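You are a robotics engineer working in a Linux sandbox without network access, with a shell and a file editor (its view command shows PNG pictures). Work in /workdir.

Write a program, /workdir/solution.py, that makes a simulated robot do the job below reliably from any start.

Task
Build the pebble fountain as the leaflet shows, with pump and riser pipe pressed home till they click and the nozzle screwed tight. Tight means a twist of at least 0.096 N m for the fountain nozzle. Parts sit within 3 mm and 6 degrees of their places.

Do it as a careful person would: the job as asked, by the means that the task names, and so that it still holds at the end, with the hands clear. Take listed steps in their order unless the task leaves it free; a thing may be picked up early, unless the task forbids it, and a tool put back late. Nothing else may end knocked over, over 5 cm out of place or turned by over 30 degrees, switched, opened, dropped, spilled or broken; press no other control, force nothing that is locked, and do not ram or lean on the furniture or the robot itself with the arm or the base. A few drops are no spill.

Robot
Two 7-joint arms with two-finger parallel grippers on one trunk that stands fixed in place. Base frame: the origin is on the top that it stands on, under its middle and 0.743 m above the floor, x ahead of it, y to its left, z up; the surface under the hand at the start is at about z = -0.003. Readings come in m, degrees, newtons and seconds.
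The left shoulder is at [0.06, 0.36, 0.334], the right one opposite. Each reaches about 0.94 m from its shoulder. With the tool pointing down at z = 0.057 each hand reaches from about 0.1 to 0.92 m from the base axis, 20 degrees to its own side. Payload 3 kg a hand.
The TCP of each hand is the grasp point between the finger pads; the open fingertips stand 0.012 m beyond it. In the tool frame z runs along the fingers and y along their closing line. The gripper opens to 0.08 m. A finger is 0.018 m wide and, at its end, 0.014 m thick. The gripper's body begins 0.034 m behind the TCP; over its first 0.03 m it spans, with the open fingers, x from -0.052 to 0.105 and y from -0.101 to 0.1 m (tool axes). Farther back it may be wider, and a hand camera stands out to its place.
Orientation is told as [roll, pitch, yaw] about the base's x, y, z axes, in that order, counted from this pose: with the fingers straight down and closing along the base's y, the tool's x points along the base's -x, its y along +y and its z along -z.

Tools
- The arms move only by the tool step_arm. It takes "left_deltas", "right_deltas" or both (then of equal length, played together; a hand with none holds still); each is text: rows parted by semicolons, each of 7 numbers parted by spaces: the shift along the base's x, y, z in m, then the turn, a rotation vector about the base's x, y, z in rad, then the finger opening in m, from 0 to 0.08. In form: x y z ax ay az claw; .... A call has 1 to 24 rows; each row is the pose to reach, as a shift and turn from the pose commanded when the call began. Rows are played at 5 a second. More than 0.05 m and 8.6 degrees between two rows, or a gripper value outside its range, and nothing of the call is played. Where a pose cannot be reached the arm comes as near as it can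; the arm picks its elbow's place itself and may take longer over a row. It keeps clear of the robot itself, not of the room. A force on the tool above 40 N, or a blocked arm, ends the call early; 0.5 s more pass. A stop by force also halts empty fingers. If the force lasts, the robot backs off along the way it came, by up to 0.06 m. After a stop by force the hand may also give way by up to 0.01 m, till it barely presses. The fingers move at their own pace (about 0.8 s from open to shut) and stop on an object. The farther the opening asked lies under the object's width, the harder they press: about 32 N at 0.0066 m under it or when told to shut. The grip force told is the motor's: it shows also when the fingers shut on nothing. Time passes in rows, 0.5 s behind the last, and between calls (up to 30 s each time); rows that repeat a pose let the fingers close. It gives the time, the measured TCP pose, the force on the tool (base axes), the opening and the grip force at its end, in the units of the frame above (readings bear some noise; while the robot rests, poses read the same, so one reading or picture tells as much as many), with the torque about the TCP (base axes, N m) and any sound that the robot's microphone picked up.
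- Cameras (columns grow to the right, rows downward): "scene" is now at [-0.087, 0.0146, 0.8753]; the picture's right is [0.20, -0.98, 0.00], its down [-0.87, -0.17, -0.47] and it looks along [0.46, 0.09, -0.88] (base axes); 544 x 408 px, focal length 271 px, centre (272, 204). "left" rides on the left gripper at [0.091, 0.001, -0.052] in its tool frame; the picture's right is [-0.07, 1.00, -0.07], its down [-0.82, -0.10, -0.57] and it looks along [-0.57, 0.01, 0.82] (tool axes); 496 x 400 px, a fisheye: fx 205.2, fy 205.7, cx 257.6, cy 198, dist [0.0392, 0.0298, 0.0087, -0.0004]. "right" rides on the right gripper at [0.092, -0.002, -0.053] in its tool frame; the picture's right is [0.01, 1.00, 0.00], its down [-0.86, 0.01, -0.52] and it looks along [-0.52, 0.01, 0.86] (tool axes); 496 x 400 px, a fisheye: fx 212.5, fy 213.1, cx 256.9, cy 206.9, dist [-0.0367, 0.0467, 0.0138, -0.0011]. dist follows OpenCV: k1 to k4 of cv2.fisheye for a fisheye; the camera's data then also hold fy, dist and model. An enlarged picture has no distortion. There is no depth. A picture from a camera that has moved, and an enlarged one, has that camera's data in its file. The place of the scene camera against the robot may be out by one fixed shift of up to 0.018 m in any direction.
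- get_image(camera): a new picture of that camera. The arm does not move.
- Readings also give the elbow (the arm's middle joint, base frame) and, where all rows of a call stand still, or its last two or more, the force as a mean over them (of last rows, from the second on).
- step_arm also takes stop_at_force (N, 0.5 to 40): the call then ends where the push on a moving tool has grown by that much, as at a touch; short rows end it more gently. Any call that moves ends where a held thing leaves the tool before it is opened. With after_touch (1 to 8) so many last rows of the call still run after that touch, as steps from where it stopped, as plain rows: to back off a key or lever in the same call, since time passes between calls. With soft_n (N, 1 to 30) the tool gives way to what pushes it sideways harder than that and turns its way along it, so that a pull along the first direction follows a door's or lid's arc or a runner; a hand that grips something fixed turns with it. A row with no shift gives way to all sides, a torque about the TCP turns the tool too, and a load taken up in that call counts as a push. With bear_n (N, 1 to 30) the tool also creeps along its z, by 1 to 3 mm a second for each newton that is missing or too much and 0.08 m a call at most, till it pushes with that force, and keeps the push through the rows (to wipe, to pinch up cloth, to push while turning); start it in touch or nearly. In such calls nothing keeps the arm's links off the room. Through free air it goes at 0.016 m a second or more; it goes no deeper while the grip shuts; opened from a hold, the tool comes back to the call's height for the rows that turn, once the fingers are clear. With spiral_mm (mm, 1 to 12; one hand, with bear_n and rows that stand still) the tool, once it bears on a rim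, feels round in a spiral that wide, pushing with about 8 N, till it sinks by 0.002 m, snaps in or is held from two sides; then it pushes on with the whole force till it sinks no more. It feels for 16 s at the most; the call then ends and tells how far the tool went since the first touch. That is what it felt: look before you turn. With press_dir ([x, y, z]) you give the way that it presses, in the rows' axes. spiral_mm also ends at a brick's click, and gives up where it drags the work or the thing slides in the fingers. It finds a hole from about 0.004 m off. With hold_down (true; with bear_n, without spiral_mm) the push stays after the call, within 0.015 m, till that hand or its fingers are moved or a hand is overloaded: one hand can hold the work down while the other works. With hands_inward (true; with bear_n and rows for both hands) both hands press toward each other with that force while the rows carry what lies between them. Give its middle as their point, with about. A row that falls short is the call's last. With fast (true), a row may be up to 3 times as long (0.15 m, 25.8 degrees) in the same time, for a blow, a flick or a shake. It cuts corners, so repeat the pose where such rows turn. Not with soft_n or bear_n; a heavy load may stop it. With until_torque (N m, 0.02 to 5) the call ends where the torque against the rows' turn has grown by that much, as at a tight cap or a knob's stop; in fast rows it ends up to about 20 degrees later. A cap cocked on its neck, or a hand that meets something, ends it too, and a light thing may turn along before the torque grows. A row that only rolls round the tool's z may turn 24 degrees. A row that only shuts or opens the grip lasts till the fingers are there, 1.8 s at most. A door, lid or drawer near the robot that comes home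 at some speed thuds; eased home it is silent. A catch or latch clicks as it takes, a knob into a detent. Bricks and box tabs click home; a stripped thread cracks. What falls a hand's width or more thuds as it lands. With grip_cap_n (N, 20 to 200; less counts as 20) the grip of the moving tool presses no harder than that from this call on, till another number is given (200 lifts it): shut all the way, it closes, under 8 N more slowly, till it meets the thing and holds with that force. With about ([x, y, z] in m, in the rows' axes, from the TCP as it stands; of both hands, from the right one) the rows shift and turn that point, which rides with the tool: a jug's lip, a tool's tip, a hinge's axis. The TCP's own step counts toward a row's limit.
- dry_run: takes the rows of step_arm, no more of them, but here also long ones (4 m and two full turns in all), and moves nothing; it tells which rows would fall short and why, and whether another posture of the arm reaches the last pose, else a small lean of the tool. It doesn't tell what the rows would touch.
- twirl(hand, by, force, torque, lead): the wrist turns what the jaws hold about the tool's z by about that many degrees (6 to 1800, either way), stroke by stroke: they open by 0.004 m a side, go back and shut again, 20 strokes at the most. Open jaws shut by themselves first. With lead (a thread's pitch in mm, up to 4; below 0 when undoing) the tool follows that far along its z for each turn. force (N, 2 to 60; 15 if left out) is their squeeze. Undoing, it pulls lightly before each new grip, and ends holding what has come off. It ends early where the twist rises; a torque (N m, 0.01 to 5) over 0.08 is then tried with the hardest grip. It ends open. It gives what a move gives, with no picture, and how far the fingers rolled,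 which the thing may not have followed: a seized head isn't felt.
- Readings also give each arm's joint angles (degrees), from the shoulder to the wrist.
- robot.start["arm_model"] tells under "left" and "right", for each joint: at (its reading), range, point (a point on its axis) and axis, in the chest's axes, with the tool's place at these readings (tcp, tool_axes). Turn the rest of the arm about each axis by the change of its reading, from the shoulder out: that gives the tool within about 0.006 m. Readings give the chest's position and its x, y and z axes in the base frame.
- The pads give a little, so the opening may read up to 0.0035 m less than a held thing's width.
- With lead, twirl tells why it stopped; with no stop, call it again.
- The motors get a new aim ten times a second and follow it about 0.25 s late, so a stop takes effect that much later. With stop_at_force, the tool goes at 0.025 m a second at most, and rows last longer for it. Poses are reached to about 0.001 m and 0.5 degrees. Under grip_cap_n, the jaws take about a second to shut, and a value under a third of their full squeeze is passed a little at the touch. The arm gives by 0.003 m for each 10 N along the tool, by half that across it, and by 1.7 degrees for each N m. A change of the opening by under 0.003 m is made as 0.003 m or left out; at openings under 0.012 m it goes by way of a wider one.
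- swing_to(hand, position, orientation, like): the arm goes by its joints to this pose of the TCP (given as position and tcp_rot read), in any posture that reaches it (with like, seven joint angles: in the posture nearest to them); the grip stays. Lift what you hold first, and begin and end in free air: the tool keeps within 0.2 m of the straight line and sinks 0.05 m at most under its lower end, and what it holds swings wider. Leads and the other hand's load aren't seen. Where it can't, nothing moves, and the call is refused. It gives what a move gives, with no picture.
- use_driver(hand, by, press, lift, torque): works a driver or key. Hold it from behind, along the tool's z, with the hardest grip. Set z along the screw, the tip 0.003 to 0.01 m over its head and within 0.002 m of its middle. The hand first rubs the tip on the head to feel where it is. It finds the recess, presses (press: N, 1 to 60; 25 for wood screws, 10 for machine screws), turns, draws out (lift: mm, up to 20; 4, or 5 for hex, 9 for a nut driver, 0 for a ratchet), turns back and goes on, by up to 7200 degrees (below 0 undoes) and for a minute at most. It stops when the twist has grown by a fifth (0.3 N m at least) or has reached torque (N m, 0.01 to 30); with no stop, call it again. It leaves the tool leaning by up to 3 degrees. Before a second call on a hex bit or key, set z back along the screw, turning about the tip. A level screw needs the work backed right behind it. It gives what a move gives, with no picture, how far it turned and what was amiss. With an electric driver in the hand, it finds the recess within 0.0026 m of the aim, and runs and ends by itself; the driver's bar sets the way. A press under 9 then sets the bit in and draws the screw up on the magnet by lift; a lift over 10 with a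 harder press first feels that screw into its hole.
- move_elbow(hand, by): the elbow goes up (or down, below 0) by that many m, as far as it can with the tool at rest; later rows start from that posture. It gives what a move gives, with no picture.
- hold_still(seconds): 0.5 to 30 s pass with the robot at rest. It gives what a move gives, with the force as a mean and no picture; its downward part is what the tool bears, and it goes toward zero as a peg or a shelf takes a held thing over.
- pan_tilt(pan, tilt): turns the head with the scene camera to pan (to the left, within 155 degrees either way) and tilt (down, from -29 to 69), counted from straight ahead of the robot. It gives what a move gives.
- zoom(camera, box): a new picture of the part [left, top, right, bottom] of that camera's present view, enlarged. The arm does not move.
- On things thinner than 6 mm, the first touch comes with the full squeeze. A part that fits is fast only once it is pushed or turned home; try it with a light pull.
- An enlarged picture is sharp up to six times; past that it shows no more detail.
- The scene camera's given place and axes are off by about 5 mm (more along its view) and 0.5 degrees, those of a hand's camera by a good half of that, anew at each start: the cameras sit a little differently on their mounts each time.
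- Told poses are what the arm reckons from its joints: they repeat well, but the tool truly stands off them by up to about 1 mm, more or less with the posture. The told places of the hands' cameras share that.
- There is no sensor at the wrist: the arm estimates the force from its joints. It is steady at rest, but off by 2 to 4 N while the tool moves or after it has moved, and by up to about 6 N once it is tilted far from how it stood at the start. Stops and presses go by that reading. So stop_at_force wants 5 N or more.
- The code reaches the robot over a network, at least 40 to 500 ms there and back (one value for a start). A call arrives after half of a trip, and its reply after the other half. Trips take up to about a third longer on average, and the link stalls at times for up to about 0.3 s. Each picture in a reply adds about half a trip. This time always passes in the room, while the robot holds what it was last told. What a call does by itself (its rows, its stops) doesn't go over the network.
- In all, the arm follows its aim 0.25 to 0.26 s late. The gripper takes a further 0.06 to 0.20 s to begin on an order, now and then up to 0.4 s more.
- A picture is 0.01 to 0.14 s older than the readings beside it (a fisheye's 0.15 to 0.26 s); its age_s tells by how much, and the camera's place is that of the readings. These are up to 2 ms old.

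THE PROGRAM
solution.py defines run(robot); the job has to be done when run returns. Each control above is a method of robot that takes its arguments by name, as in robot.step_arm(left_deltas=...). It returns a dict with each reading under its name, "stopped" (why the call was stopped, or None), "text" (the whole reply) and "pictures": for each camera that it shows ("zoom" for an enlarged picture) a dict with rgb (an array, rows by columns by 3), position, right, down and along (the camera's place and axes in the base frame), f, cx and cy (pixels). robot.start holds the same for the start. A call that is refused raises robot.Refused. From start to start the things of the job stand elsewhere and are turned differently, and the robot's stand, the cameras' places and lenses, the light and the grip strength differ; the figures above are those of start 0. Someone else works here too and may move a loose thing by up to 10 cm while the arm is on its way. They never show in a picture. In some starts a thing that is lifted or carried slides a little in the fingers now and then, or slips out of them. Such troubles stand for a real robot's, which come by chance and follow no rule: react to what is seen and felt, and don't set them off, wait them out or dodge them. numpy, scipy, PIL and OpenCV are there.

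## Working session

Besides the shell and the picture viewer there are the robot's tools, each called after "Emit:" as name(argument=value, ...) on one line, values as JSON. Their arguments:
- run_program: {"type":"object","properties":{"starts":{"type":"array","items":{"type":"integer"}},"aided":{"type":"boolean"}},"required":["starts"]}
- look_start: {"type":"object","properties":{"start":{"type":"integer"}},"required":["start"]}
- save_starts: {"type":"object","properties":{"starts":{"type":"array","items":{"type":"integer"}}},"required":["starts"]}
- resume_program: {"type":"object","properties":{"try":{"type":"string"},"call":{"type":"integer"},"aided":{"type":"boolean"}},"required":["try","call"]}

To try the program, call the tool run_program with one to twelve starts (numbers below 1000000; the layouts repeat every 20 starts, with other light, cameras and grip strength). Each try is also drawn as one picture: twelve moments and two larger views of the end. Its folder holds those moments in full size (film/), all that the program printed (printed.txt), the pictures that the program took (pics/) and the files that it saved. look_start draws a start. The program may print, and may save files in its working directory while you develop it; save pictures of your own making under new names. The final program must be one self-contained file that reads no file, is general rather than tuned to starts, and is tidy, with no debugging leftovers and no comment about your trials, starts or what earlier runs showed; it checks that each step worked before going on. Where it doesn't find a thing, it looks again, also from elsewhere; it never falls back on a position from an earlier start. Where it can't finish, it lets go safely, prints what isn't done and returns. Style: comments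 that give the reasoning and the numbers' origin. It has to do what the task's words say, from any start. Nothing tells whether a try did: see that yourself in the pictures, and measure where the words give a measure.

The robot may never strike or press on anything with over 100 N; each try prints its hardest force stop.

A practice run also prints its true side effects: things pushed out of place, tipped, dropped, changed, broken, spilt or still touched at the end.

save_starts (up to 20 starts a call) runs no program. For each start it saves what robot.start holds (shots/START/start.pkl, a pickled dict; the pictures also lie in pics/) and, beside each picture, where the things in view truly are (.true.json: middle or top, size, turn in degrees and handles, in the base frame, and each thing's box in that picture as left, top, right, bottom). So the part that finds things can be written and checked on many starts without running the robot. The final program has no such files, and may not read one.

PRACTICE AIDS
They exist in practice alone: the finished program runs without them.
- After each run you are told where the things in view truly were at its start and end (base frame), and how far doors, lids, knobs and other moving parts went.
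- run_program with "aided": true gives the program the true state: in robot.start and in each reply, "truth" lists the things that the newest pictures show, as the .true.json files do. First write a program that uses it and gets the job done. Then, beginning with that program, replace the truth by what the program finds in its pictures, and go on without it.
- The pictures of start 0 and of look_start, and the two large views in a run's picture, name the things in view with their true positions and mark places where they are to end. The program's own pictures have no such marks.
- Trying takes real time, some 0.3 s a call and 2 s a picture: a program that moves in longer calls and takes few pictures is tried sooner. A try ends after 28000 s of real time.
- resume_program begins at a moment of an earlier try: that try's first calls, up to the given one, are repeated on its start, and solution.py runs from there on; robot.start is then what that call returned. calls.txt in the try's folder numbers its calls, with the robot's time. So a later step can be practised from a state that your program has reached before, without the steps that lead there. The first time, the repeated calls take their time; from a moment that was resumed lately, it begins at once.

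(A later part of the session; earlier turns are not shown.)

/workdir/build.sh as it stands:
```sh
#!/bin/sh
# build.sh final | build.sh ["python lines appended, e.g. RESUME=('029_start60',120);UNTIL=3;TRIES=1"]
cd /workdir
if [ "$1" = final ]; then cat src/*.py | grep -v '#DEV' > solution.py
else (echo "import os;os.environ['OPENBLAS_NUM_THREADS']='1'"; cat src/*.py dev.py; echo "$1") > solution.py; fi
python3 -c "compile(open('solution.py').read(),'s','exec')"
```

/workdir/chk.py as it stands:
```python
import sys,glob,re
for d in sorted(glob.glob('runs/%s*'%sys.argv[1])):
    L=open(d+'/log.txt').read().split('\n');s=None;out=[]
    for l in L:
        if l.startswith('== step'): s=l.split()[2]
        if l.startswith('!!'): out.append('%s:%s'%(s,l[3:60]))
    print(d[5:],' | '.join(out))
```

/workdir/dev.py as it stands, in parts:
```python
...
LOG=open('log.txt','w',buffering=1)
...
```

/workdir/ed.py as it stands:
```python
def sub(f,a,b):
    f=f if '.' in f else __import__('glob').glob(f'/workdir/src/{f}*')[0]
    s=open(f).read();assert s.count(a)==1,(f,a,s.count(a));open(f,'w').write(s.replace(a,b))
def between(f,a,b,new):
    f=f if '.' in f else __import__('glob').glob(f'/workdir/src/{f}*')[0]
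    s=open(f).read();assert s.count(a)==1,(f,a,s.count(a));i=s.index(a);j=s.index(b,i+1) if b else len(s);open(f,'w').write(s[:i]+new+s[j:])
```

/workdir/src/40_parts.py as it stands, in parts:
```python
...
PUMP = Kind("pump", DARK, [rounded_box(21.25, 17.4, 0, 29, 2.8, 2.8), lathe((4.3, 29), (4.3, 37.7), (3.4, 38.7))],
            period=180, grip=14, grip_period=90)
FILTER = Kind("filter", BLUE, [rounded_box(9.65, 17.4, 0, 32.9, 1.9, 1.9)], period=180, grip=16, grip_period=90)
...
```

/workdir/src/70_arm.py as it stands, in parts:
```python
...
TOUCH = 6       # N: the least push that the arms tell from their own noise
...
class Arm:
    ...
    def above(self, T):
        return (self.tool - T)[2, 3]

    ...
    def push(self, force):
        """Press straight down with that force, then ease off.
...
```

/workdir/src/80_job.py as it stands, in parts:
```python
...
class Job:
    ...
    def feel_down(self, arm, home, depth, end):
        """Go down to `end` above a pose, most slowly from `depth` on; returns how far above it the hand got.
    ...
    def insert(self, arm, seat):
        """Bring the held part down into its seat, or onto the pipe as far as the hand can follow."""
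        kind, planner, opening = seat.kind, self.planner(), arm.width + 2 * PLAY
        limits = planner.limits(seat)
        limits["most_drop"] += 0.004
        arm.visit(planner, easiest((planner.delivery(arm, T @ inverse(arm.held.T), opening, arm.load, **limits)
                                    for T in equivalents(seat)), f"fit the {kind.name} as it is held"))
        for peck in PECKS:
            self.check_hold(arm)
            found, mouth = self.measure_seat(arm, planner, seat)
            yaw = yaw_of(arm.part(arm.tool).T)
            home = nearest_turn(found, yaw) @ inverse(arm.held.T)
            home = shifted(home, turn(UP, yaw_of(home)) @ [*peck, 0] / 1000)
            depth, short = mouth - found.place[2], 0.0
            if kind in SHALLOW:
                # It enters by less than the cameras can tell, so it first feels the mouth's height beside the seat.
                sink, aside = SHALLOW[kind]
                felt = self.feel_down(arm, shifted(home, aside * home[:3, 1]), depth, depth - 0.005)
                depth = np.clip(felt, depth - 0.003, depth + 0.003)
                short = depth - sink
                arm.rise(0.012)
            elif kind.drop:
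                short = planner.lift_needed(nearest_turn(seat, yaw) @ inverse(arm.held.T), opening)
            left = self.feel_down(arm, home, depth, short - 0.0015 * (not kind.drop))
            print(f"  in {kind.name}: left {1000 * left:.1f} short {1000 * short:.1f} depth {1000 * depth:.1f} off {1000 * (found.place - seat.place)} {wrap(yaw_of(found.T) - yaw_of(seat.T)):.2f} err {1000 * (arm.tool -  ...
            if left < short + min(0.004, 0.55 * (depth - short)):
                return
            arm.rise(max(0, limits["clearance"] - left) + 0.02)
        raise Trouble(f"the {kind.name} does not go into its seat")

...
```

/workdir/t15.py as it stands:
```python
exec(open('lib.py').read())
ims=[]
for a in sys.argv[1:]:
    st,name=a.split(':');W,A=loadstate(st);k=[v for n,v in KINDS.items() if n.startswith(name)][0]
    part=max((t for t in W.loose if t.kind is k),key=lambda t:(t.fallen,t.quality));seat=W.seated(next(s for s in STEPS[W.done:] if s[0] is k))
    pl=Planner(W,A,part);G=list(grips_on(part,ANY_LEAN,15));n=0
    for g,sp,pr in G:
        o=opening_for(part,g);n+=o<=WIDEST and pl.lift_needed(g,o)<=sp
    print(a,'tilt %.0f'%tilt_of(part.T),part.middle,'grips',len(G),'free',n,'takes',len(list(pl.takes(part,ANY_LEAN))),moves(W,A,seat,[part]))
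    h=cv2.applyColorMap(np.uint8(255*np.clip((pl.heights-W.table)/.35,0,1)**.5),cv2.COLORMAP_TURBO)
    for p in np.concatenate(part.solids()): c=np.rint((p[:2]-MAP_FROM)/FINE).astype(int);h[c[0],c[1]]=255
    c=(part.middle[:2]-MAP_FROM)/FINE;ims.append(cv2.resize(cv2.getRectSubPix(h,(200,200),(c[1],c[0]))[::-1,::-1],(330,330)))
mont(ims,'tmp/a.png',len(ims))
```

Emit:
run_program(starts=[197,198,199,180,181])

```text
start 197: the program ran to its end; ended at 1447 s after 818 calls; force stops 0; side effects: none; picture: runs/063_start197/film.png
truly, at the start (base frame, m): fountain basin middle [0.443, 0.139, 0.031], turned 167.0 degrees; filter cartridge middle [0.251, -0.062, 0.016], turned 73.0 degrees; filter cartridge middle [0.312, -0.131, 0.016], turned 174.0 degrees; fountain deck middle [0.378, 0.431, 0.009], turned -85.0 degrees; candle cup middle [0.422, -0.272, 0.005], turned -176.0 degrees; tea light middle [0.145, -0.158, 0.007], turned -42.0 degrees; candle cup middle [0.387, -0.15, 0.005], turned 96.0 degrees; tea light middle [0.224, 0.102, 0.007], turned 176.0 degrees; grey pebble middle [0.142, -0.054, 0.008], turned -47.0 degrees; spacer ring middle [0.764, 0.284, 0.005], turned 63.0 degrees; red pebble middle [0.353, -0.243, 0.008], turned 78.0 degrees; spacer ring middle [0.77, 0.388, 0.005], turned 140.0 degrees; white pebble middle [0.234, -0.204, 0.007], turned 8.0 degrees; spacer ring middle [0.298, 0.272, 0.005], turned -23.0 degrees; black pebble middle [0.388, -0.043, 0.007], turned -113.0 degrees; spacer ring middle [0.567, 0.543, 0.005], turned 16.0 degrees
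truly, at the end (base frame, m): fountain basin middle [0.443, 0.139, 0.031], turned 167.0 degrees; fountain deck middle [0.443, 0.138, 0.063], turned 167.0 degrees; candle cup middle [0.533, 0.118, 0.063], turned -54.0 degrees; tea light middle [0.353, 0.158, 0.069], turned 65.0 degrees; candle cup middle [0.354, 0.159, 0.063], turned -112.0 degrees; tea light middle [0.532, 0.118, 0.069], turned -137.0 degrees; grey pebble middle [0.444, 0.139, 0.082], turned -13.0 degrees; red pebble middle [0.445, 0.139, 0.112], turned 14.0 degrees; white pebble middle [0.443, 0.138, 0.141], turned -33.0 degrees; spacer ring middle [0.443, 0.139, 0.156], turned -155.0 degrees; black pebble middle [0.442, 0.138, 0.17], turned 3.0 degrees; spacer ring middle [0.443, 0.139, 0.185], turned 64.0 degrees; yellow pebble middle [0.442, 0.139, 0.199], turned -22.0 degrees; fountain nozzle middle [0.443, 0.139, 0.22], turned -64.0 degrees
The fountain is built.
steps 19 calls 818 real 1549 cpu 99 MB 260

start 198: the program ran to its end; ended at 1664 s after 847 calls; force stops 0; side effects: none; picture: runs/063_start198/film.png
truly, at the start (base frame, m): fountain basin middle [0.369, 0.103, 0.021], turned -101.0 degrees; filter cartridge middle [0.235, 0.169, 0.007], turned -109.0 degrees; filter cartridge middle [0.252, -0.101, 0.007], turned 114.0 degrees; fountain deck middle [0.315, 0.423, 0.0], turned -104.0 degrees; candle cup middle [0.491, -0.023, -0.003], turned 159.0 degrees; tea light middle [0.449, -0.317, -0.002], turned -26.0 degrees; candle cup middle [0.19, 0.009, -0.003], turned -170.0 degrees; tea light middle [0.522, 0.17, -0.002], turned -65.0 degrees; grey pebble middle [0.327, -0.183, -0.001], turned 113.0 degrees; spacer ring middle [0.627, 0.29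, -0.004], turned 174.0 degrees; red pebble middle [0.091, -0.219, -0.001], turned -11.0 degrees; spacer ring middle [0.681, 0.454, -0.004], turned -147.0 degrees; white pebble middle [0.196, -0.301, -0.001], turned -179.0 degrees; spacer ring middle [0.197, 0.356, -0.004], turned -117.0 degrees; black pebble middle [0.334, -0.343, -0.001], turned -83.0 degrees; spacer ring middle [0.5, 0.118, -0.004], turned 68.0 degrees
truly, at the end (base frame, m): fountain basin middle [0.369, 0.103, 0.021], turned -101.0 degrees; fountain deck middle [0.369, 0.103, 0.051], turned -101.0 degrees; candle cup middle [0.352, 0.017, 0.052], turned 161.0 degrees; tea light middle [0.352, 0.017, 0.057], turned -173.0 degrees; candle cup middle [0.385, 0.188, 0.052], turned -47.0 degrees; tea light middle [0.386, 0.188, 0.057], turned -63.0 degrees; grey pebble middle [0.369, 0.102, 0.069], turned -101.0 degrees; red pebble middle [0.369, 0.101, 0.098], turned -76.0 degrees; spacer ring middle [0.369, 0.103, 0.112], turned -98.0 degrees; white pebble middle [0.368, 0.104, 0.126], turned -121.0 degrees; spacer ring middle [0.369, 0.103, 0.167], turned 7.0 degrees; black pebble middle [0.368, 0.104, 0.153], turned -86.0 degrees; spacer ring middle [0.369, 0.103, 0.139], turned 11.0 degrees; yellow pebble middle [0.369, 0.104, 0.18], turned -111.0 degrees; fountain pump middle [0.369, 0.103, 0.019], turned -101.0 degrees; fountain nozzle middle [0.369, 0.103, 0.201], turned 58.0 degrees
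The fountain is built.
steps 19 calls 847 real 1713 cpu 128 MB 265

start 199: the program ran to its end; ended at 1636 s after 915 calls; force stops 0; side effects: none; picture: runs/063_start199/film.png
truly, at the start (base frame, m): fountain basin middle [0.402, 0.095, 0.028], turned -98.0 degrees; filter cartridge middle [0.217, 0.186, 0.014], turned -50.0 degrees; filter cartridge middle [0.159, 0.235, 0.014], turned -30.0 degrees; fountain deck middle [0.366, 0.378, 0.007], turned -112.0 degrees; candle cup middle [0.134, -0.001, 0.004], turned -96.0 degrees; tea light middle [0.616, 0.051, 0.005], turned -136.0 degrees; candle cup middle [0.466, -0.37, 0.004], turned 46.0 degrees; tea light middle [0.34, -0.288, 0.005], turned 70.0 degrees; grey pebble middle [0.265, -0.121, 0.006], turned -113.0 degrees; spacer ring middle [0.679, 0.297, 0.003], turned 88.0 degrees; red pebble middle [0.384, -0.399, 0.006], turned -102.0 degrees; spacer ring middle [0.671, 0.341, 0.003], turned -69.0 degrees; white pebble middle [0.46, -0.178, 0.006], turned -42.0 degrees; spacer ring middle [0.712, 0.123, 0.003], turned 6.0 degrees; black pebble middle [0.355, -0.092, 0.006], turned -86.0 degrees; spacer ring middle [0.545, 0.383, 0.013], turned 167.0 degrees
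truly, at the end (base frame, m): fountain basin middle [0.402, 0.095, 0.028], turned -97.0 degrees; filter cartridge middle [0.407, 0.132, 0.024], turned -98.0 degrees; filter cartridge middle [0.398, 0.058, 0.024], turned -97.0 degrees; fountain deck middle [0.403, 0.095, 0.059], turned -98.0 degrees; candle cup middle [0.415, 0.183, 0.06], turned -14.0 degrees; tea light middle [0.391, 0.007, 0.065], turned 67.0 degrees; candle cup middle [0.391, 0.007, 0.06], turned 159.0 degrees; tea light middle [0.415, 0.183, 0.065], turned 168.0 degrees; grey pebble middle [0.403, 0.094, 0.078], turned -98.0 degrees; spacer ring middle [0.402, 0.095, 0.149], turned 110.0 degrees; red pebble middle [0.403, 0.094, 0.107], turned -73.0 degrees; white pebble middle [0.401, 0.095, 0.135], turned -118.0 degrees; black pebble middle [0.402, 0.096, 0.163], turned -82.0 degrees; spacer ring middle [0.402, 0.095, 0.092], turned 146.0 degrees; yellow pebble middle [0.403, 0.096, 0.191], turned -107.0 degrees; fountain pump middle [0.402, 0.095, 0.027], turned -97.0 degrees
the fingers did not close on the filter
The fountain is built.
steps 19 calls 915 real 1738 cpu 154 MB 329

start 180: the program ran to its end; ended at 2010 s after 1124 calls; force stops 0; side effects: none; picture: runs/063_start180/film.png
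truly, at the start (base frame, m): fountain basin middle [0.407, 0.142, 0.028], turned -100.0 degrees; filter cartridge middle [0.433, 0.315, 0.014], turned -65.0 degrees; filter cartridge middle [0.247, 0.255, 0.014], turned 7.0 degrees; fountain deck middle [0.295, 0.474, 0.007], turned -22.0 degrees; candle cup middle [0.118, -0.174, 0.004], turned -132.0 degrees; tea light middle [0.478, -0.278, 0.005], turned -15.0 degrees; candle cup middle [0.297, -0.242, 0.004], turned 72.0 degrees; tea light middle [0.246, 0.032, 0.005], turned 12.0 degrees; grey pebble middle [0.361, -0.14, 0.006], turned 149.0 degrees; spacer ring middle [0.495, 0.598, 0.003], turned -51.0 degrees; red pebble middle [0.183, -0.261, 0.006], turned -8.0 degrees; spacer ring middle [0.652, 0.47, 0.003], turned 73.0 degrees; white pebble middle [0.506, -0.077, 0.006], turned 171.0 degrees; spacer ring middle [0.679, 0.259, 0.003], turned 88.0 degrees; black pebble middle [0.519, 0.063, 0.006], turned -14.0 degrees; yellow pebble middle [0.379, -0.317, 0.005], turned 85.0 degrees
truly, at the end (base frame, m): fountain basin middle [0.403, 0.086, 0.028], turned -100.0 degrees; fountain deck middle [0.403, 0.086, 0.059], turned -100.0 degrees; candle cup middle [0.389, -0.001, 0.06], turned 114.0 degrees; tea light middle [0.388, -0.001, 0.065], turned 65.0 degrees; tea light middle [0.419, 0.173, 0.065], turned -178.0 degrees; grey pebble middle [0.403, 0.085, 0.078], turned -99.0 degrees; red pebble middle [0.403, 0.085, 0.107], turned -75.0 degrees; white pebble middle [0.402, 0.086, 0.135], turned -120.0 degrees; spacer ring middle [0.403, 0.086, 0.149], turned 123.0 degrees; black pebble middle [0.403, 0.087, 0.163], turned -85.0 degrees; yellow pebble middle [0.404, 0.087, 0.191], turned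 -110.0 degrees; fountain nozzle middle [0.403, 0.086, 0.212], turned 100.0 degrees
the views of the basin do not agree
the filter does not go into its seat
no cup can be reached
The fountain is built.
steps 19 calls 1124 real 2033 cpu 183 MB 401

start 181: the program ran to its end; ended at 1463 s after 846 calls; force stops 0; side effects: none; picture: runs/063_start181/film.png
truly, at the start (base frame, m): fountain basin middle [0.375, 0.143, 0.03], turned -98.0 degrees; filter cartridge middle [0.501, 0.022, 0.015], turned 147.0 degrees; filter cartridge middle [0.202, 0.015, 0.015], turned -48.0 degrees; fountain deck middle [0.208, 0.479, 0.008], turned -91.0 degrees; candle cup middle [0.361, -0.188, 0.005], turned -77.0 degrees; tea light middle [0.22, -0.067, 0.006], turned 49.0 degrees; candle cup middle [0.423, -0.064, 0.005], turned -138.0 degrees; tea light middle [0.511, -0.138, 0.006], turned -137.0 degrees; grey pebble middle [0.354, -0.277, 0.007], turned -178.0 degrees; spacer ring middle [0.198, 0.199, 0.004], turned -166.0 degrees; red pebble middle [0.124, -0.058, 0.007], turned -17.0 degrees; spacer ring middle [0.555, 0.246, 0.004], turned -122.0 degrees; white pebble middle [0.459, -0.196, 0.007], turned -156.0 degrees; spacer ring middle [0.4, 0.619, 0.004], turned -30.0 degrees; black pebble middle [0.062, -0.222, 0.007], turned 93.0 degrees; spacer ring middle [0.402, 0.487, 0.014], turned 64.0 degrees
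truly, at the end (base frame, m): fountain basin middle [0.375, 0.143, 0.03], turned -98.0 degrees; fountain deck middle [0.375, 0.143, 0.062], turned -98.0 degrees; candle cup middle [0.362, 0.053, 0.062], turned 170.0 degrees; tea light middle [0.388, 0.233, 0.068], turned 161.0 degrees; candle cup middle [0.387, 0.233, 0.062], turned 34.0 degrees; tea light middle [0.362, 0.053, 0.068], turned -85.0 degrees; grey pebble middle [0.375, 0.142, 0.081], turned -99.0 degrees; red pebble middle [0.376, 0.142, 0.111], turned -73.0 degrees; white pebble middle [0.374, 0.143, 0.14], turned -118.0 degrees; black pebble middle [0.374, 0.144, 0.169], turned -82.0 degrees; spacer ring middle [0.374, 0.143, 0.154], turned 10.0 degrees; yellow pebble middle [0.375, 0.144, 0.197], turned -107.0 degrees; fountain nozzle middle [0.375, 0.143, 0.219], turned -3.0 degrees
The fountain is built.
steps 19 calls 846 real 1622 cpu 108 MB 262
```

```bash
cd /workdir && python3 chk.py 063; grep "in filter\|hold filter\|!!" runs/063_start180/log.txt | cut -c1-150 | sed 's/  */ /g'| head -24; ls runs/063_start180/film | tr '\n' ' '; grep twirl runs/063_start199/log.txt | tail -1 | cut -c1-200; grep "^[0-9]* [0-9]* tighten" runs/063_start199/log.txt | tail -1 | cut -c1-200
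```

```text
063_start180 None:the views of the basin do not agree | 1:the filter does not go into its seat | 16:no cup can be reached
063_start181 
063_start197 
063_start198 
063_start199 1:the fingers did not close on the filter
!! the views of the basin do not agree
 hold filter: sup 1.00 clo 0.88 slid False 0.88 by [-0.03 -0.22 0.27] [ 0. 0. -0.]
 fit 01_020_hold filter sup 1.00/0.88 mv [-0. -0.2 0.3 -0. ] at [409.8 122.5 109.2] 80.2 sc 0.999
 in filter: left 6.0 short 0.0 depth 8.0 off [-0.19 0.25 0.36] -0.14 err [ 0.18 -0.68] [ 0.1 -0.02 -0.24]
 hold filter: sup 1.00 clo 0.85 slid False 0.85 by [-0.01 0.39 0.11] [0. 0. 0.15]
 fit 01_023_hold filter sup 1.00/0.85 mv [-0. 0.4 0.1 0.2] at [409.3 123.7 80.1] 79.9 sc 0.999
 in filter: left 5.8 short 0.0 depth 8.0 off [-0.24 0.53 0.52] -0.01 err [ 0.01 -0.46] [ 0.15 0.28 -0.12]
 hold filter: sup 0.98 clo 0.84 slid False 0.84 by [-0.13 -0.05 -0.05] [0. 0. 0.]
 fit 01_026_hold filter sup 0.98/0.84 mv [-0.1 -0. -0. 0. ] at [409. 124.4 79.6] 80.0 sc 0.999
 in filter: left 7.6 short 0.0 depth 8.0 off [-0.1 0.51 0.58] -0.08 err [ 0.63 -0.47] [ 0.21 0.06 -0.15]
 hold filter: sup 1.00 clo 0.88 slid False 0.88 by [ 0.19 -0. 0.02] [0. 0. 0.01]
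 fit 01_029_hold filter sup 1.00/0.88 mv [ 0.2 -0. 0. 0. ] at [409.7 124.6 79.9] 79.9 sc 0.999
 in filter: left 6.8 short 0.0 depth 8.0 off [-0.12 0.27 0.38] -0.88 err [0.79 0.53] [0.22 0.06 0.26]
 hold filter: sup 1.00 clo 0.89 slid False 0.89 by [ 0.17 -0.06 -0.44] [ 0. 0. -0.1]
 fit 01_032_hold filter sup 1.00/0.89 mv [ 0.2 -0.1 -0.4 -0.1] at [409.5 121.7 78.9] 79.4 sc 0.999
 in filter: left 6.2 short 0.0 depth 8.0 off [-0.17 0.02 0.23] 0.02 err [ 1.25 -0.56] [ 0.12 0.08 -0.34]
 hold filter: sup 0.98 clo 0.86 slid False 0.86 by [-0.11 -0.02 0.46] [0. 0. 0.16]
 fit 01_035_hold filter sup 0.98/0.86 mv [-0.1 -0. 0.5 0.2] at [407.6 123.3 79.2] 80.0 sc 0.999
 in filter: left 8.2 short 0.0 depth 8.0 off [-0.15 0.4 0.5 ] -0.75 err [ 0.46 -0.13] [-0.16 0.23 0.09]
 hold filter: sup 1.00 clo 0.89 slid False 0.89 by [-0.19 0.35 -0.07] [ 0. 0. -0.2]
 fit 01_038_hold filter sup 1.00/0.89 mv [-0.2 0.4 -0.1 -0.2] at [410.5 123.2 79.1] 79.3 sc 0.999
 in filter: left 7.9 short 0.0 depth 8.0 off [-0.06 0.33 0.42] 0.03 err [ 0.05 -0.3 ] [ 0.08 -0.11 -0. ]
 hold filter: sup 1.00 clo 0.90 slid True 0.90 by [ 0.14 -0.17 0.37] [0. 0. 0.06]
 fit 01_041_hold filter sup 1.00/0.90 mv [ 0.1 -0.2 0.4 0.1] at [409.5 125.9 79.2] 80.2 sc 0.999
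00_0s.png 01_47s.png 02_103s.png 03_191s.png 04_295s.png 05_436s.png 06_699s.png 07_862s.png 08_1062s.png 09_1310s.png 10_1720s.png 11_2010s.png 
```

```bash
cd /workdir && grep -B1 "in filter" runs/063_start180/log.txt | grep -v "^--" | cut -c1-100 | sed 's/  */ /g;s/short 0.0//;s/off.*//;s/w 0.0.*//' | paste - - ; echo; grep -h "in filter\|in pump\|in pipe" runs/0[4-6]*/log.txt | awk '{k=$2; v=int($4+100.5)-100; c[k" "v]++} END{for(x in c) print x, c[x]}' | sort -k1,1 -k2,2n | tr '\n' ';'; echo; grep -i "torque" runs/063_start199/log.txt | cut -c1-200
```

```text
171 283 feel_down<insert l [409.7 123. 41. ] F [-0.1, -2.4, 0.2] 	 in filter: left 6.0  depth 8.0 
183 301 feel_down<insert l [409.5 123.1 40.8] F [0.9, -1.7, 1.8] 	 in filter: left 5.8  depth 8.0 
195 319 feel_down<insert l [410.6 124.3 42.8] F [-0.4, -1.3, 0.0] 	 in filter: left 7.6  depth 8.0 
207 337 feel_down<insert l [410.1 122.7 41.7] F [-0.7, -0.7, 2.3] 	 in filter: left 6.8  depth 8.0 
219 355 feel_down<insert l [409.4 122.8 41.4] F [1.8, -2.0, 0.3] 	 in filter: left 6.2  depth 8.0 
231 373 feel_down<insert l [411.1 123.2 43.2] F [-1.2, -1.9, 0.0] 	 in filter: left 8.2  depth 8.0 
243 391 feel_down<insert l [410.2 125.2 42.9] F [0.9, -1.5, 2.0] 	 in filter: left 7.9  depth 8.0 
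255 409 feel_down<insert l [409.7 120.8 42.9] F [-0.7, -1.2, 2.1] 	 in filter: left 8.6  depth 8.0 
344 571 feel_down<insert l [409.4 122.7 41.5] F [-1.6, -1.9, 0.1] 	 in filter: left 6.2  depth 8.0 
356 589 feel_down<insert l [409.4 122.6 34.4] F [1.1, -2.9, 4.4] 	 in filter: left -0.9  depth 8.0 
389 644 feel_down<insert r [397.1 48. 42.8] F [0.6, 0.5, 2.4] 	 in filter: left 7.7  depth 8.0 
402 664 feel_down<insert r [396.6 49.2 34.1] F [1.8, 2.4, 2.3] 	 in filter: left -1.1  depth 8.0 

filter: -2 2;filter: -1 92;filter: 0 16;filter: 1 5;filter: 2 2;filter: 3 2;filter: 5 1;filter: 6 14;filter: 7 6;filter: 8 7;filter: 9 1;pipe: -1 4;pipe: 0 20;pipe: 1 32;pipe: 2 7;pipe: 3 4;pipe: 4 3;pipe: 5 1;pipe: 6 1;pipe: 8 2;pipe: 9 1;pump: 0 49;pump: 1 30;pump: 3 2;pump: 4 1;pump: 5 1;pump: 6 3;pump: 7 1;
765 1396 _run_code<_run_module_as_main r [402.3  93.5 214.9] F [-0.3, -1.1, 1.0] w 0.0386 0.0 STOP the twist at the wrist rose to the torque asked for {'fingers rolled': 114.0}
```

```bash
cd /workdir && for f in runs/0[3-6]*/log.txt; do s=$(grep "in filter" $f | awk '{printf "%s ",$4}'); echo "$s" | grep -q "[4-9]\.[0-9]" && echo "${f:5:12} $s"; done; grep -B4 -m1 "in filter" runs/063_start180/log.txt | cut -c1-125; grep -B3 -A3 "in filter: left -0.9" runs/063_start180/log.txt | cut -c1-125
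```

```text
030_start60/ 8.8 8.8 0.1 -0.4 
033_start61/ 12.6 20.4 8.5 8.4 5.2 4.9 8.4 -1.5 9.0 0.4 
033_start64/ -0.2 26.9 22.1 21.2 -1.2 
036_start68/ 4.0 -0.6 -0.3 
043_start78/ -1.1 6.8 -0.6 
043_start91/ -0.8 8.0 -0.8 
046_start102 6.5 -0.4 -1.3 
046_start104 7.4 -0.7 -1.5 
050_start124 -0.8 5.6 2.3 
055_start145 6.0 -1.3 -0.9 
056_start147 -0.3 6.3 -0.2 
056_start155 6.4 5.3 7.5 -0.9 6.4 6.4 7.9 -0.9 
058_start164 6.4 0.8 -1.2 
059_start168 -1.4 6.5 -1.4 
059_start170 -1.2 6.0 -0.1 
062_start195 6.1 -1.3 -0.8 
063_start180 6.0 5.8 7.6 6.8 6.2 8.2 7.9 8.6 6.2 -0.9 7.7 -1.1 
063_start198 5.7 -1.3 -0.8 
063_start199 6.9 -1.3 -1.0 
168 277 move<feel_down<insert l [410.  124.2 101.5] F [-0.7, -1.3, 1.2] w 0.0347 26.2  
169 280 feel_down<insert l [409.4 123.3  52.1] F [1.2, 0.3, 1.5] w 0.0347 25.9  
170 281 feel_down<insert l [409.2 123.3  46.8] F [0.7, -2.2, 0.6] w 0.0347 25.9  
171 283 feel_down<insert l [409.7 123.   41. ] F [-0.1, -2.4, 0.2] w 0.0347 26.0 STOP stopped in row 6 (left hand): the force
  in filter: left 6.0 short 0.0 depth 8.0 off [-0.19  0.25  0.36] -0.14 err [ 0.18 -0.68] [ 0.1  -0.02 -0.24]
354 586 feel_down<insert l [409.6 122.9  53.8] F [1.0, -1.8, 0.2] w 0.0347 26.2  
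355 587 feel_down<insert l [410.2 123.2  46.8] F [-0.3, -0.4, 0.6] w 0.0347 26.3  
356 589 feel_down<insert l [409.4 122.6  34.4] F [1.1, -2.9, 4.4] w 0.0347 26.2  
  in filter: left -0.9 short 0.0 depth 8.0 off [-0.1   0.19  0.53] -0.10 err [-0.24 -0.43] [ 0.25  0.26 -0.24]
357 592 push l [409.2 122.6  34.3] F [0.2, -2.5, 1.4] w 0.0347 25.6 STOP stopped in row 10 (left hand): the force on the tool
358 594 jaws<let_go l [409.2 122.6  34.2] F [-0.7, -1.7, 1.0] w 0.0428 0.0  
359 597 move<rise l [409.  122.6  84.6] F [0.3, -2.3, 0.9] w 0.0428 0.0  
```

```bash
cd /workdir && cat > tmp/e.py <<'E'
exec(open('ed.py').read())
sub('80','''            left = self.feel_down(arm, home, depth, short - 0.0015 * (not kind.drop))
''','''            left = self.feel_down(arm, home, depth, short - 0.0015 * (not kind.drop))
            if kind in (PUMP, FILTER) and 0.004 < left < depth - 0.001:  # its rounded edge is in, and will guide it
                print('  in nudge from %.1f' % (1000 * left), file=LOG)  #DEV
                arm.push(2 * TOUCH)
                left = arm.above(home)
''')
E
./py tmp/e.py; sed -n '/== step 16/,/== step 17/p' runs/063_start180/log.txt | grep "==\|!!\|  in \|examine" | cut -c1-150 | sed 's/  */ /g'; f=$(ls -t runs/063_start180/t*.pkl | head -1); timeout 300 ./py t15.py "063*180/$(basename $f .pkl):cup"; ./py -c "
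import cv2
a=cv2.imread('runs/063_start180/film/11_2010s.png');b=cv2.imread('tmp/a.png');print(a.shape)
cv2.imwrite('tmp/a.png',cv2.hconcat([cv2.resize(a,None,fx=330/a.shape[0],fy=330/a.shape[0]),b[:330]]))"
```

```text
== step 16 cup call 941 cpu 148 loose 3
 in plan none cup
!! no cup can be reached
 in lead 0.06 0.15 [378. 616. 4.64]
 in sized cup q 0.20 col 0.18 tilt 97 [392. 608. 9.] None
 in lead 0.00 0.26 [ 117.71 -175.02 2.98]
 in sized cup q 0.74 col 0.47 tilt 0 [ 118. -174. 3.] None
== step 16 cup call 1021 cpu 176 loose 3
 in plan 4.9 fit left lean 45 [ 0.12 -0.17 -0. ] [ 0.39 -0. 0.05] 1s
 fit 16_142_examine cup sup 0.85/0.57 mv [ 0.3 -0.2 1. ] at [ 117.8 -174. -2.4] -15.6 sc 1.000
 in cup: left 1.8 short 2.2 depth 5.5 off [ 0.06 0.96 -1.54] -0.00 err [-0.23 0.1 ] [-0.11 -0.05 -0.11]
== step 17 tea light call 1058 cpu 178 loose 2
063*180/t941:cup tilt 0 [ 0.12 -0.18  0.  ] grips 432 free 28 takes 0 None
(400, 640, 3)
```

View /workdir/tmp/a.png

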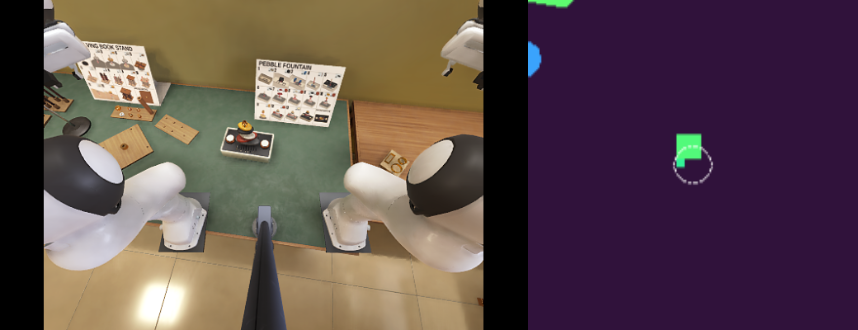

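```bash
cd /workdir && ./build.sh && rm -rf src.bak8 && cp -r src src.bak8
```

```text
(no output)
```

Emit:
run_program(starts=[182,183,184,185,186])

```text
start 182: the program ran to its end; ended at 1607 s after 935 calls; force stops 0; side effects: none; picture: runs/064_start182/film.png
truly, at the start (base frame, m): fountain basin middle [0.367, -0.01, 0.024], turned -91.0 degrees; filter cartridge middle [0.111, 0.184, 0.01], turned 76.0 degrees; fountain deck middle [0.235, 0.338, 0.003], turned -102.0 degrees; candle cup middle [0.525, -0.012, -0.001], turned -158.0 degrees; tea light middle [0.488, -0.104, 0.001], turned -155.0 degrees; candle cup middle [0.176, -0.298, -0.001], turned -75.0 degrees; tea light middle [0.552, -0.313, 0.001], turned -140.0 degrees; grey pebble middle [0.413, -0.482, 0.002], turned 54.0 degrees; spacer ring middle [0.462, 0.237, 0.009], turned 5.0 degrees; red pebble middle [0.301, -0.227, 0.002], turned 93.0 degrees; spacer ring middle [0.547, 0.209, -0.001], turned 115.0 degrees; white pebble middle [0.437, -0.295, 0.001], turned -123.0 degrees; spacer ring middle [0.481, 0.105, -0.001], turned 130.0 degrees; black pebble middle [0.187, -0.025, 0.001], turned -109.0 degrees; spacer ring middle [0.569, 0.086, -0.001], turned 100.0 degrees; yellow pebble middle [0.199, -0.217, 0.001], turned -22.0 degrees
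truly, at the end (base frame, m): fountain basin middle [0.367, -0.01, 0.024], turned -91.0 degrees; fountain deck middle [0.367, -0.01, 0.056], turned -91.0 degrees; candle cup middle [0.369, 0.081, 0.056], turned -144.0 degrees; tea light middle [0.369, 0.081, 0.062], turned 24.0 degrees; candle cup middle [0.365, -0.101, 0.056], turned 148.0 degrees; tea light middle [0.365, -0.1, 0.062], turned 39.0 degrees; grey pebble middle [0.368, -0.011, 0.075], turned -91.0 degrees; red pebble middle [0.367, -0.011, 0.104], turned -66.0 degrees; white pebble middle [0.366, -0.009, 0.133], turned -111.0 degrees; spacer ring middle [0.367, -0.01, 0.147], turned -171.0 degrees; black pebble middle [0.367, -0.009, 0.162], turned -76.0 degrees; yellow pebble middle [0.367, -0.009, 0.19], turned -101.0 degrees; fountain nozzle middle [0.367, -0.01, 0.211], turned -27.0 degrees; centre column middle [0.507, 0.53, 0.067], turned 93.0 degrees
The fountain is built.
steps 19 calls 935 real 1659 cpu 144 MB 264

start 183: the program ran to its end; ended at 1416 s after 871 calls; force stops 0; side effects: none; picture: runs/064_start183/film.png
truly, at the start (base frame, m): fountain basin middle [0.393, -0.2, 0.028], turned -86.0 degrees; filter cartridge middle [0.157, 0.071, 0.013], turned -146.0 degrees; filter cartridge middle [0.213, 0.057, 0.013], turned 145.0 degrees; fountain deck middle [0.174, 0.204, 0.007], turned 13.0 degrees; candle cup middle [0.365, -0.537, 0.003], turned 70.0 degrees; tea light middle [0.518, -0.231, 0.005], turned -16.0 degrees; candle cup middle [0.296, -0.428, 0.003], turned -164.0 degrees; tea light middle [0.401, -0.364, 0.005], turned 141.0 degrees; grey pebble middle [0.515, -0.359, 0.006], turned -175.0 degrees; spacer ring middle [0.495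, -0.072, 0.003], turned -129.0 degrees; red pebble middle [0.443, -0.511, 0.006], turned 117.0 degrees; spacer ring middle [0.581, 0.185, 0.003], turned -125.0 degrees; white pebble middle [0.259, -0.529, 0.005], turned -125.0 degrees; spacer ring middle [0.356, 0.037, 0.003], turned -64.0 degrees; black pebble middle [0.516, -0.666, 0.005], turned -163.0 degrees; spacer ring middle [0.549, -0.014, 0.003], turned 2.0 degrees
truly, at the end (base frame, m): fountain basin middle [0.393, -0.199, 0.028], turned -86.0 degrees; fountain deck middle [0.393, -0.199, 0.059], turned 94.0 degrees; candle cup middle [0.387, -0.11, 0.059], turned 149.0 degrees; tea light middle [0.398, -0.288, 0.065], turned -87.0 degrees; candle cup middle [0.399, -0.288, 0.059], turned 170.0 degrees; tea light middle [0.387, -0.111, 0.065], turned -95.0 degrees; grey pebble middle [0.393, -0.201, 0.077], turned -86.0 degrees; red pebble middle [0.393, -0.201, 0.106], turned -61.0 degrees; white pebble middle [0.392, -0.199, 0.135], turned -107.0 degrees; black pebble middle [0.392, -0.199, 0.163], turned -71.0 degrees; yellow pebble middle [0.393, -0.198, 0.191], turned -96.0 degrees; fountain nozzle middle [0.393, -0.199, 0.212], turned 170.0 degrees
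the red pebble slipped out of the fingers
The fountain is built.
steps 19 calls 871 real 1524 cpu 155 MB 362

start 184: the program ran to its end; ended at 2001 s after 1046 calls; force stops 0; side effects: none; picture: runs/064_start184/film.png
truly, at the start (base frame, m): fountain basin middle [0.227, 0.113, 0.025], turned 5.0 degrees; filter cartridge middle [0.021, 0.199, 0.01], turned 131.0 degrees; filter cartridge middle [0.093, -0.111, 0.01], turned 179.0 degrees; fountain deck middle [0.21, 0.339, 0.004], turned -77.0 degrees; candle cup middle [0.46, -0.204, 0.0], turned -47.0 degrees; tea light middle [0.25, -0.037, 0.002], turned -12.0 degrees; candle cup middle [0.41, -0.281, 0.0], turned 4.0 degrees; tea light middle [0.43, 0.034, 0.002], turned -91.0 degrees; grey pebble middle [0.297, -0.156, 0.003], turned -87.0 degrees; red pebble middle [0.45, -0.113, 0.003], turned 151.0 degrees; spacer ring middle [0.343, 0.434, 0.009], turned -46.0 degrees; white pebble middle [0.307, -0.273, 0.002], turned -51.0 degrees; spacer ring middle [0.458, 0.279, 0.0], turned -49.0 degrees; black pebble middle [0.122, -0.237, 0.002], turned 14.0 degrees; spacer ring middle [0.513, 0.427, 0.0], turned -62.0 degrees; yellow pebble middle [0.014, -0.155, 0.002], turned -79.0 degrees
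truly, at the end (base frame, m): fountain basin middle [0.227, 0.113, 0.025], turned 5.0 degrees; filter cartridge middle [0.19, 0.11, 0.02], turned -175.0 degrees; filter cartridge middle [0.265, 0.117, 0.02], turned 5.0 degrees; fountain deck middle [0.227, 0.113, 0.056], turned 5.0 degrees; candle cup middle [0.139, 0.105, 0.056], turned 123.0 degrees; tea light middle [0.316, 0.121, 0.062], turned 8.0 degrees; candle cup middle [0.316, 0.121, 0.056], turned -81.0 degrees; tea light middle [0.139, 0.105, 0.062], turned -70.0 degrees; grey pebble middle [0.227, 0.112, 0.074], turned -175.0 degrees; red pebble middle [0.226, 0.112, 0.103], turned -150.0 degrees; spacer ring middle [0.228, 0.113, 0.146], turned -71.0 degrees; white pebble middle [0.227, 0.113, 0.132], turned 164.0 degrees; black pebble middle [0.228, 0.114, 0.16], turned -160.0 degrees; spacer ring middle [0.227, 0.113, 0.118], turned -73.0 degrees; yellow pebble middle [0.229, 0.113, 0.187], turned 175.0 degrees; fountain pump middle [0.227, 0.113, 0.023], turned 5.0 degrees
the fingers did not close on the filter
The fountain is built.
steps 19 calls 1046 real 1988 cpu 202 MB 332

start 185: the program ran to its end; ended at 1479 s after 878 calls; force stops 0; side effects: none; picture: runs/064_start185/film.png
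truly, at the start (base frame, m): fountain basin middle [0.384, 0.085, 0.021], turned -107.0 degrees; filter cartridge middle [0.139, 0.061, 0.007], turned -85.0 degrees; filter cartridge middle [0.12, -0.19, 0.007], turned 1.0 degrees; fountain deck middle [0.255, 0.391, 0.001], turned 174.0 degrees; candle cup middle [0.242, -0.352, -0.003], turned -154.0 degrees; tea light middle [0.536, 0.119, -0.001], turned -148.0 degrees; candle cup middle [0.16, -0.264, -0.003], turned 88.0 degrees; tea light middle [0.533, 0.009, -0.001], turned 153.0 degrees; grey pebble middle [0.364, -0.153, 0.0], turned 33.0 degrees; spacer ring middle [0.546, 0.524, -0.003], turned 134.0 degrees; red pebble middle [0.375, -0.267, 0.0], turned -174.0 degrees; spacer ring middle [0.531, 0.241, -0.003], turned -157.0 degrees; white pebble middle [0.195, -0.127, -0.001], turned -156.0 degrees; spacer ring middle [0.591, 0.202, -0.003], turned -141.0 degrees; black pebble middle [0.012, -0.107, -0.001], turned -34.0 degrees; spacer ring middle [0.527, 0.182, -0.003], turned -91.0 degrees
truly, at the end (base frame, m): fountain basin middle [0.384, 0.084, 0.021], turned -107.0 degrees; filter cartridge middle [0.373, 0.049, 0.017], turned 73.0 degrees; fountain deck middle [0.383, 0.084, 0.051], turned 73.0 degrees; candle cup middle [0.408, 0.166, 0.052], turned -36.0 degrees; tea light middle [0.409, 0.167, 0.057], turned -134.0 degrees; candle cup middle [0.359, 0.002, 0.052], turned -33.0 degrees; tea light middle [0.359, 0.002, 0.057], turned 106.0 degrees; grey pebble middle [0.384, 0.083, 0.069], turned -107.0 degrees; red pebble middle [0.384, 0.083, 0.097], turned -82.0 degrees; white pebble middle [0.383, 0.085, 0.124], turned -127.0 degrees; spacer ring middle [0.384, 0.084, 0.138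], turned 158.0 degrees; black pebble middle [0.383, 0.086, 0.152], turned -92.0 degrees; yellow pebble middle [0.384, 0.085, 0.178], turned -117.0 degrees; fountain pump middle [0.384, 0.084, 0.019], turned -107.0 degrees; fountain nozzle middle [0.384, 0.084, 0.198], turned 180.0 degrees
the pump is no longer where it was
The fountain is built.
steps 19 calls 878 real 1509 cpu 150 MB 329

start 186: the program ran to its end; ended at 1870 s after 931 calls; force stops 0; side effects: none; picture: runs/064_start186/film.png
truly, at the start (base frame, m): fountain basin middle [0.374, 0.134, 0.021], turned -96.0 degrees; filter cartridge middle [0.243, 0.005, 0.007], turned -112.0 degrees; filter cartridge middle [0.244, 0.065, 0.007], turned -40.0 degrees; fountain deck middle [0.264, 0.456, 0.001], turned 17.0 degrees; candle cup middle [0.467, -0.162, -0.003], turned -90.0 degrees; tea light middle [0.493, -0.294, -0.001], turned 89.0 degrees; candle cup middle [0.227, -0.218, -0.003], turned -104.0 degrees; tea light middle [0.456, -0.232, -0.001], turned 121.0 degrees; grey pebble middle [0.317, -0.084, 0.0], turned -36.0 degrees; spacer ring middle [0.646, 0.506, -0.003], turned -24.0 degrees; red pebble middle [0.325, -0.207, 0.0], turned -109.0 degrees; spacer ring middle [0.679, 0.359, -0.003], turned -18.0 degrees; white pebble middle [0.12, 0.04, -0.001], turned -132.0 degrees; spacer ring middle [0.447, 0.339, 0.006], turned -121.0 degrees; black pebble middle [0.32, -0.344, -0.001], turned 148.0 degrees; spacer ring middle [0.513, 0.193, -0.003], turned 154.0 degrees
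truly, at the end (base frame, m): fountain basin middle [0.374, 0.133, 0.021], turned -96.0 degrees; fountain deck middle [0.373, 0.133, 0.051], turned -96.0 degrees; candle cup middle [0.382, 0.218, 0.051], turned 100.0 degrees; tea light middle [0.365, 0.048, 0.057], turned -172.0 degrees; candle cup middle [0.365, 0.048, 0.051], turned 160.0 degrees; tea light middle [0.383, 0.218, 0.057], turned -38.0 degrees; grey pebble middle [0.374, 0.132, 0.069], turned -96.0 degrees; red pebble middle [0.374, 0.131, 0.097], turned -71.0 degrees; white pebble middle [0.373, 0.134, 0.124], turned -115.0 degrees; black pebble middle [0.374, 0.134, 0.151], turned -81.0 degrees; yellow pebble middle [0.374, 0.134, 0.178], turned -106.0 degrees; fountain nozzle middle [0.374, 0.133, 0.198], turned -166.0 degrees
the fingers did not close on the ring
the ring slipped out of the fingers
The fountain is built.
steps 19 calls 931 real 1779 cpu 161 MB 379
```

```bash
cd /workdir && ./build.sh final && wc -l solution.py && awk 'length>120' solution.py | head; grep -n "DEV\|open(\|\.save\|imwrite\|pickle\|truth" solution.py | head -20; grep -i torque runs/064_start184/log.txt | tail -5
```

```text
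2805 solution.py
905 1766 _run_code<_run_module_as_main r [227.3 113.  208.5] F [-1.0, -1.4, -1.1] w 0.0386 0.1 STOP the twist at the wrist rose to the torque asked for {'fingers rolled': 42.0}
```

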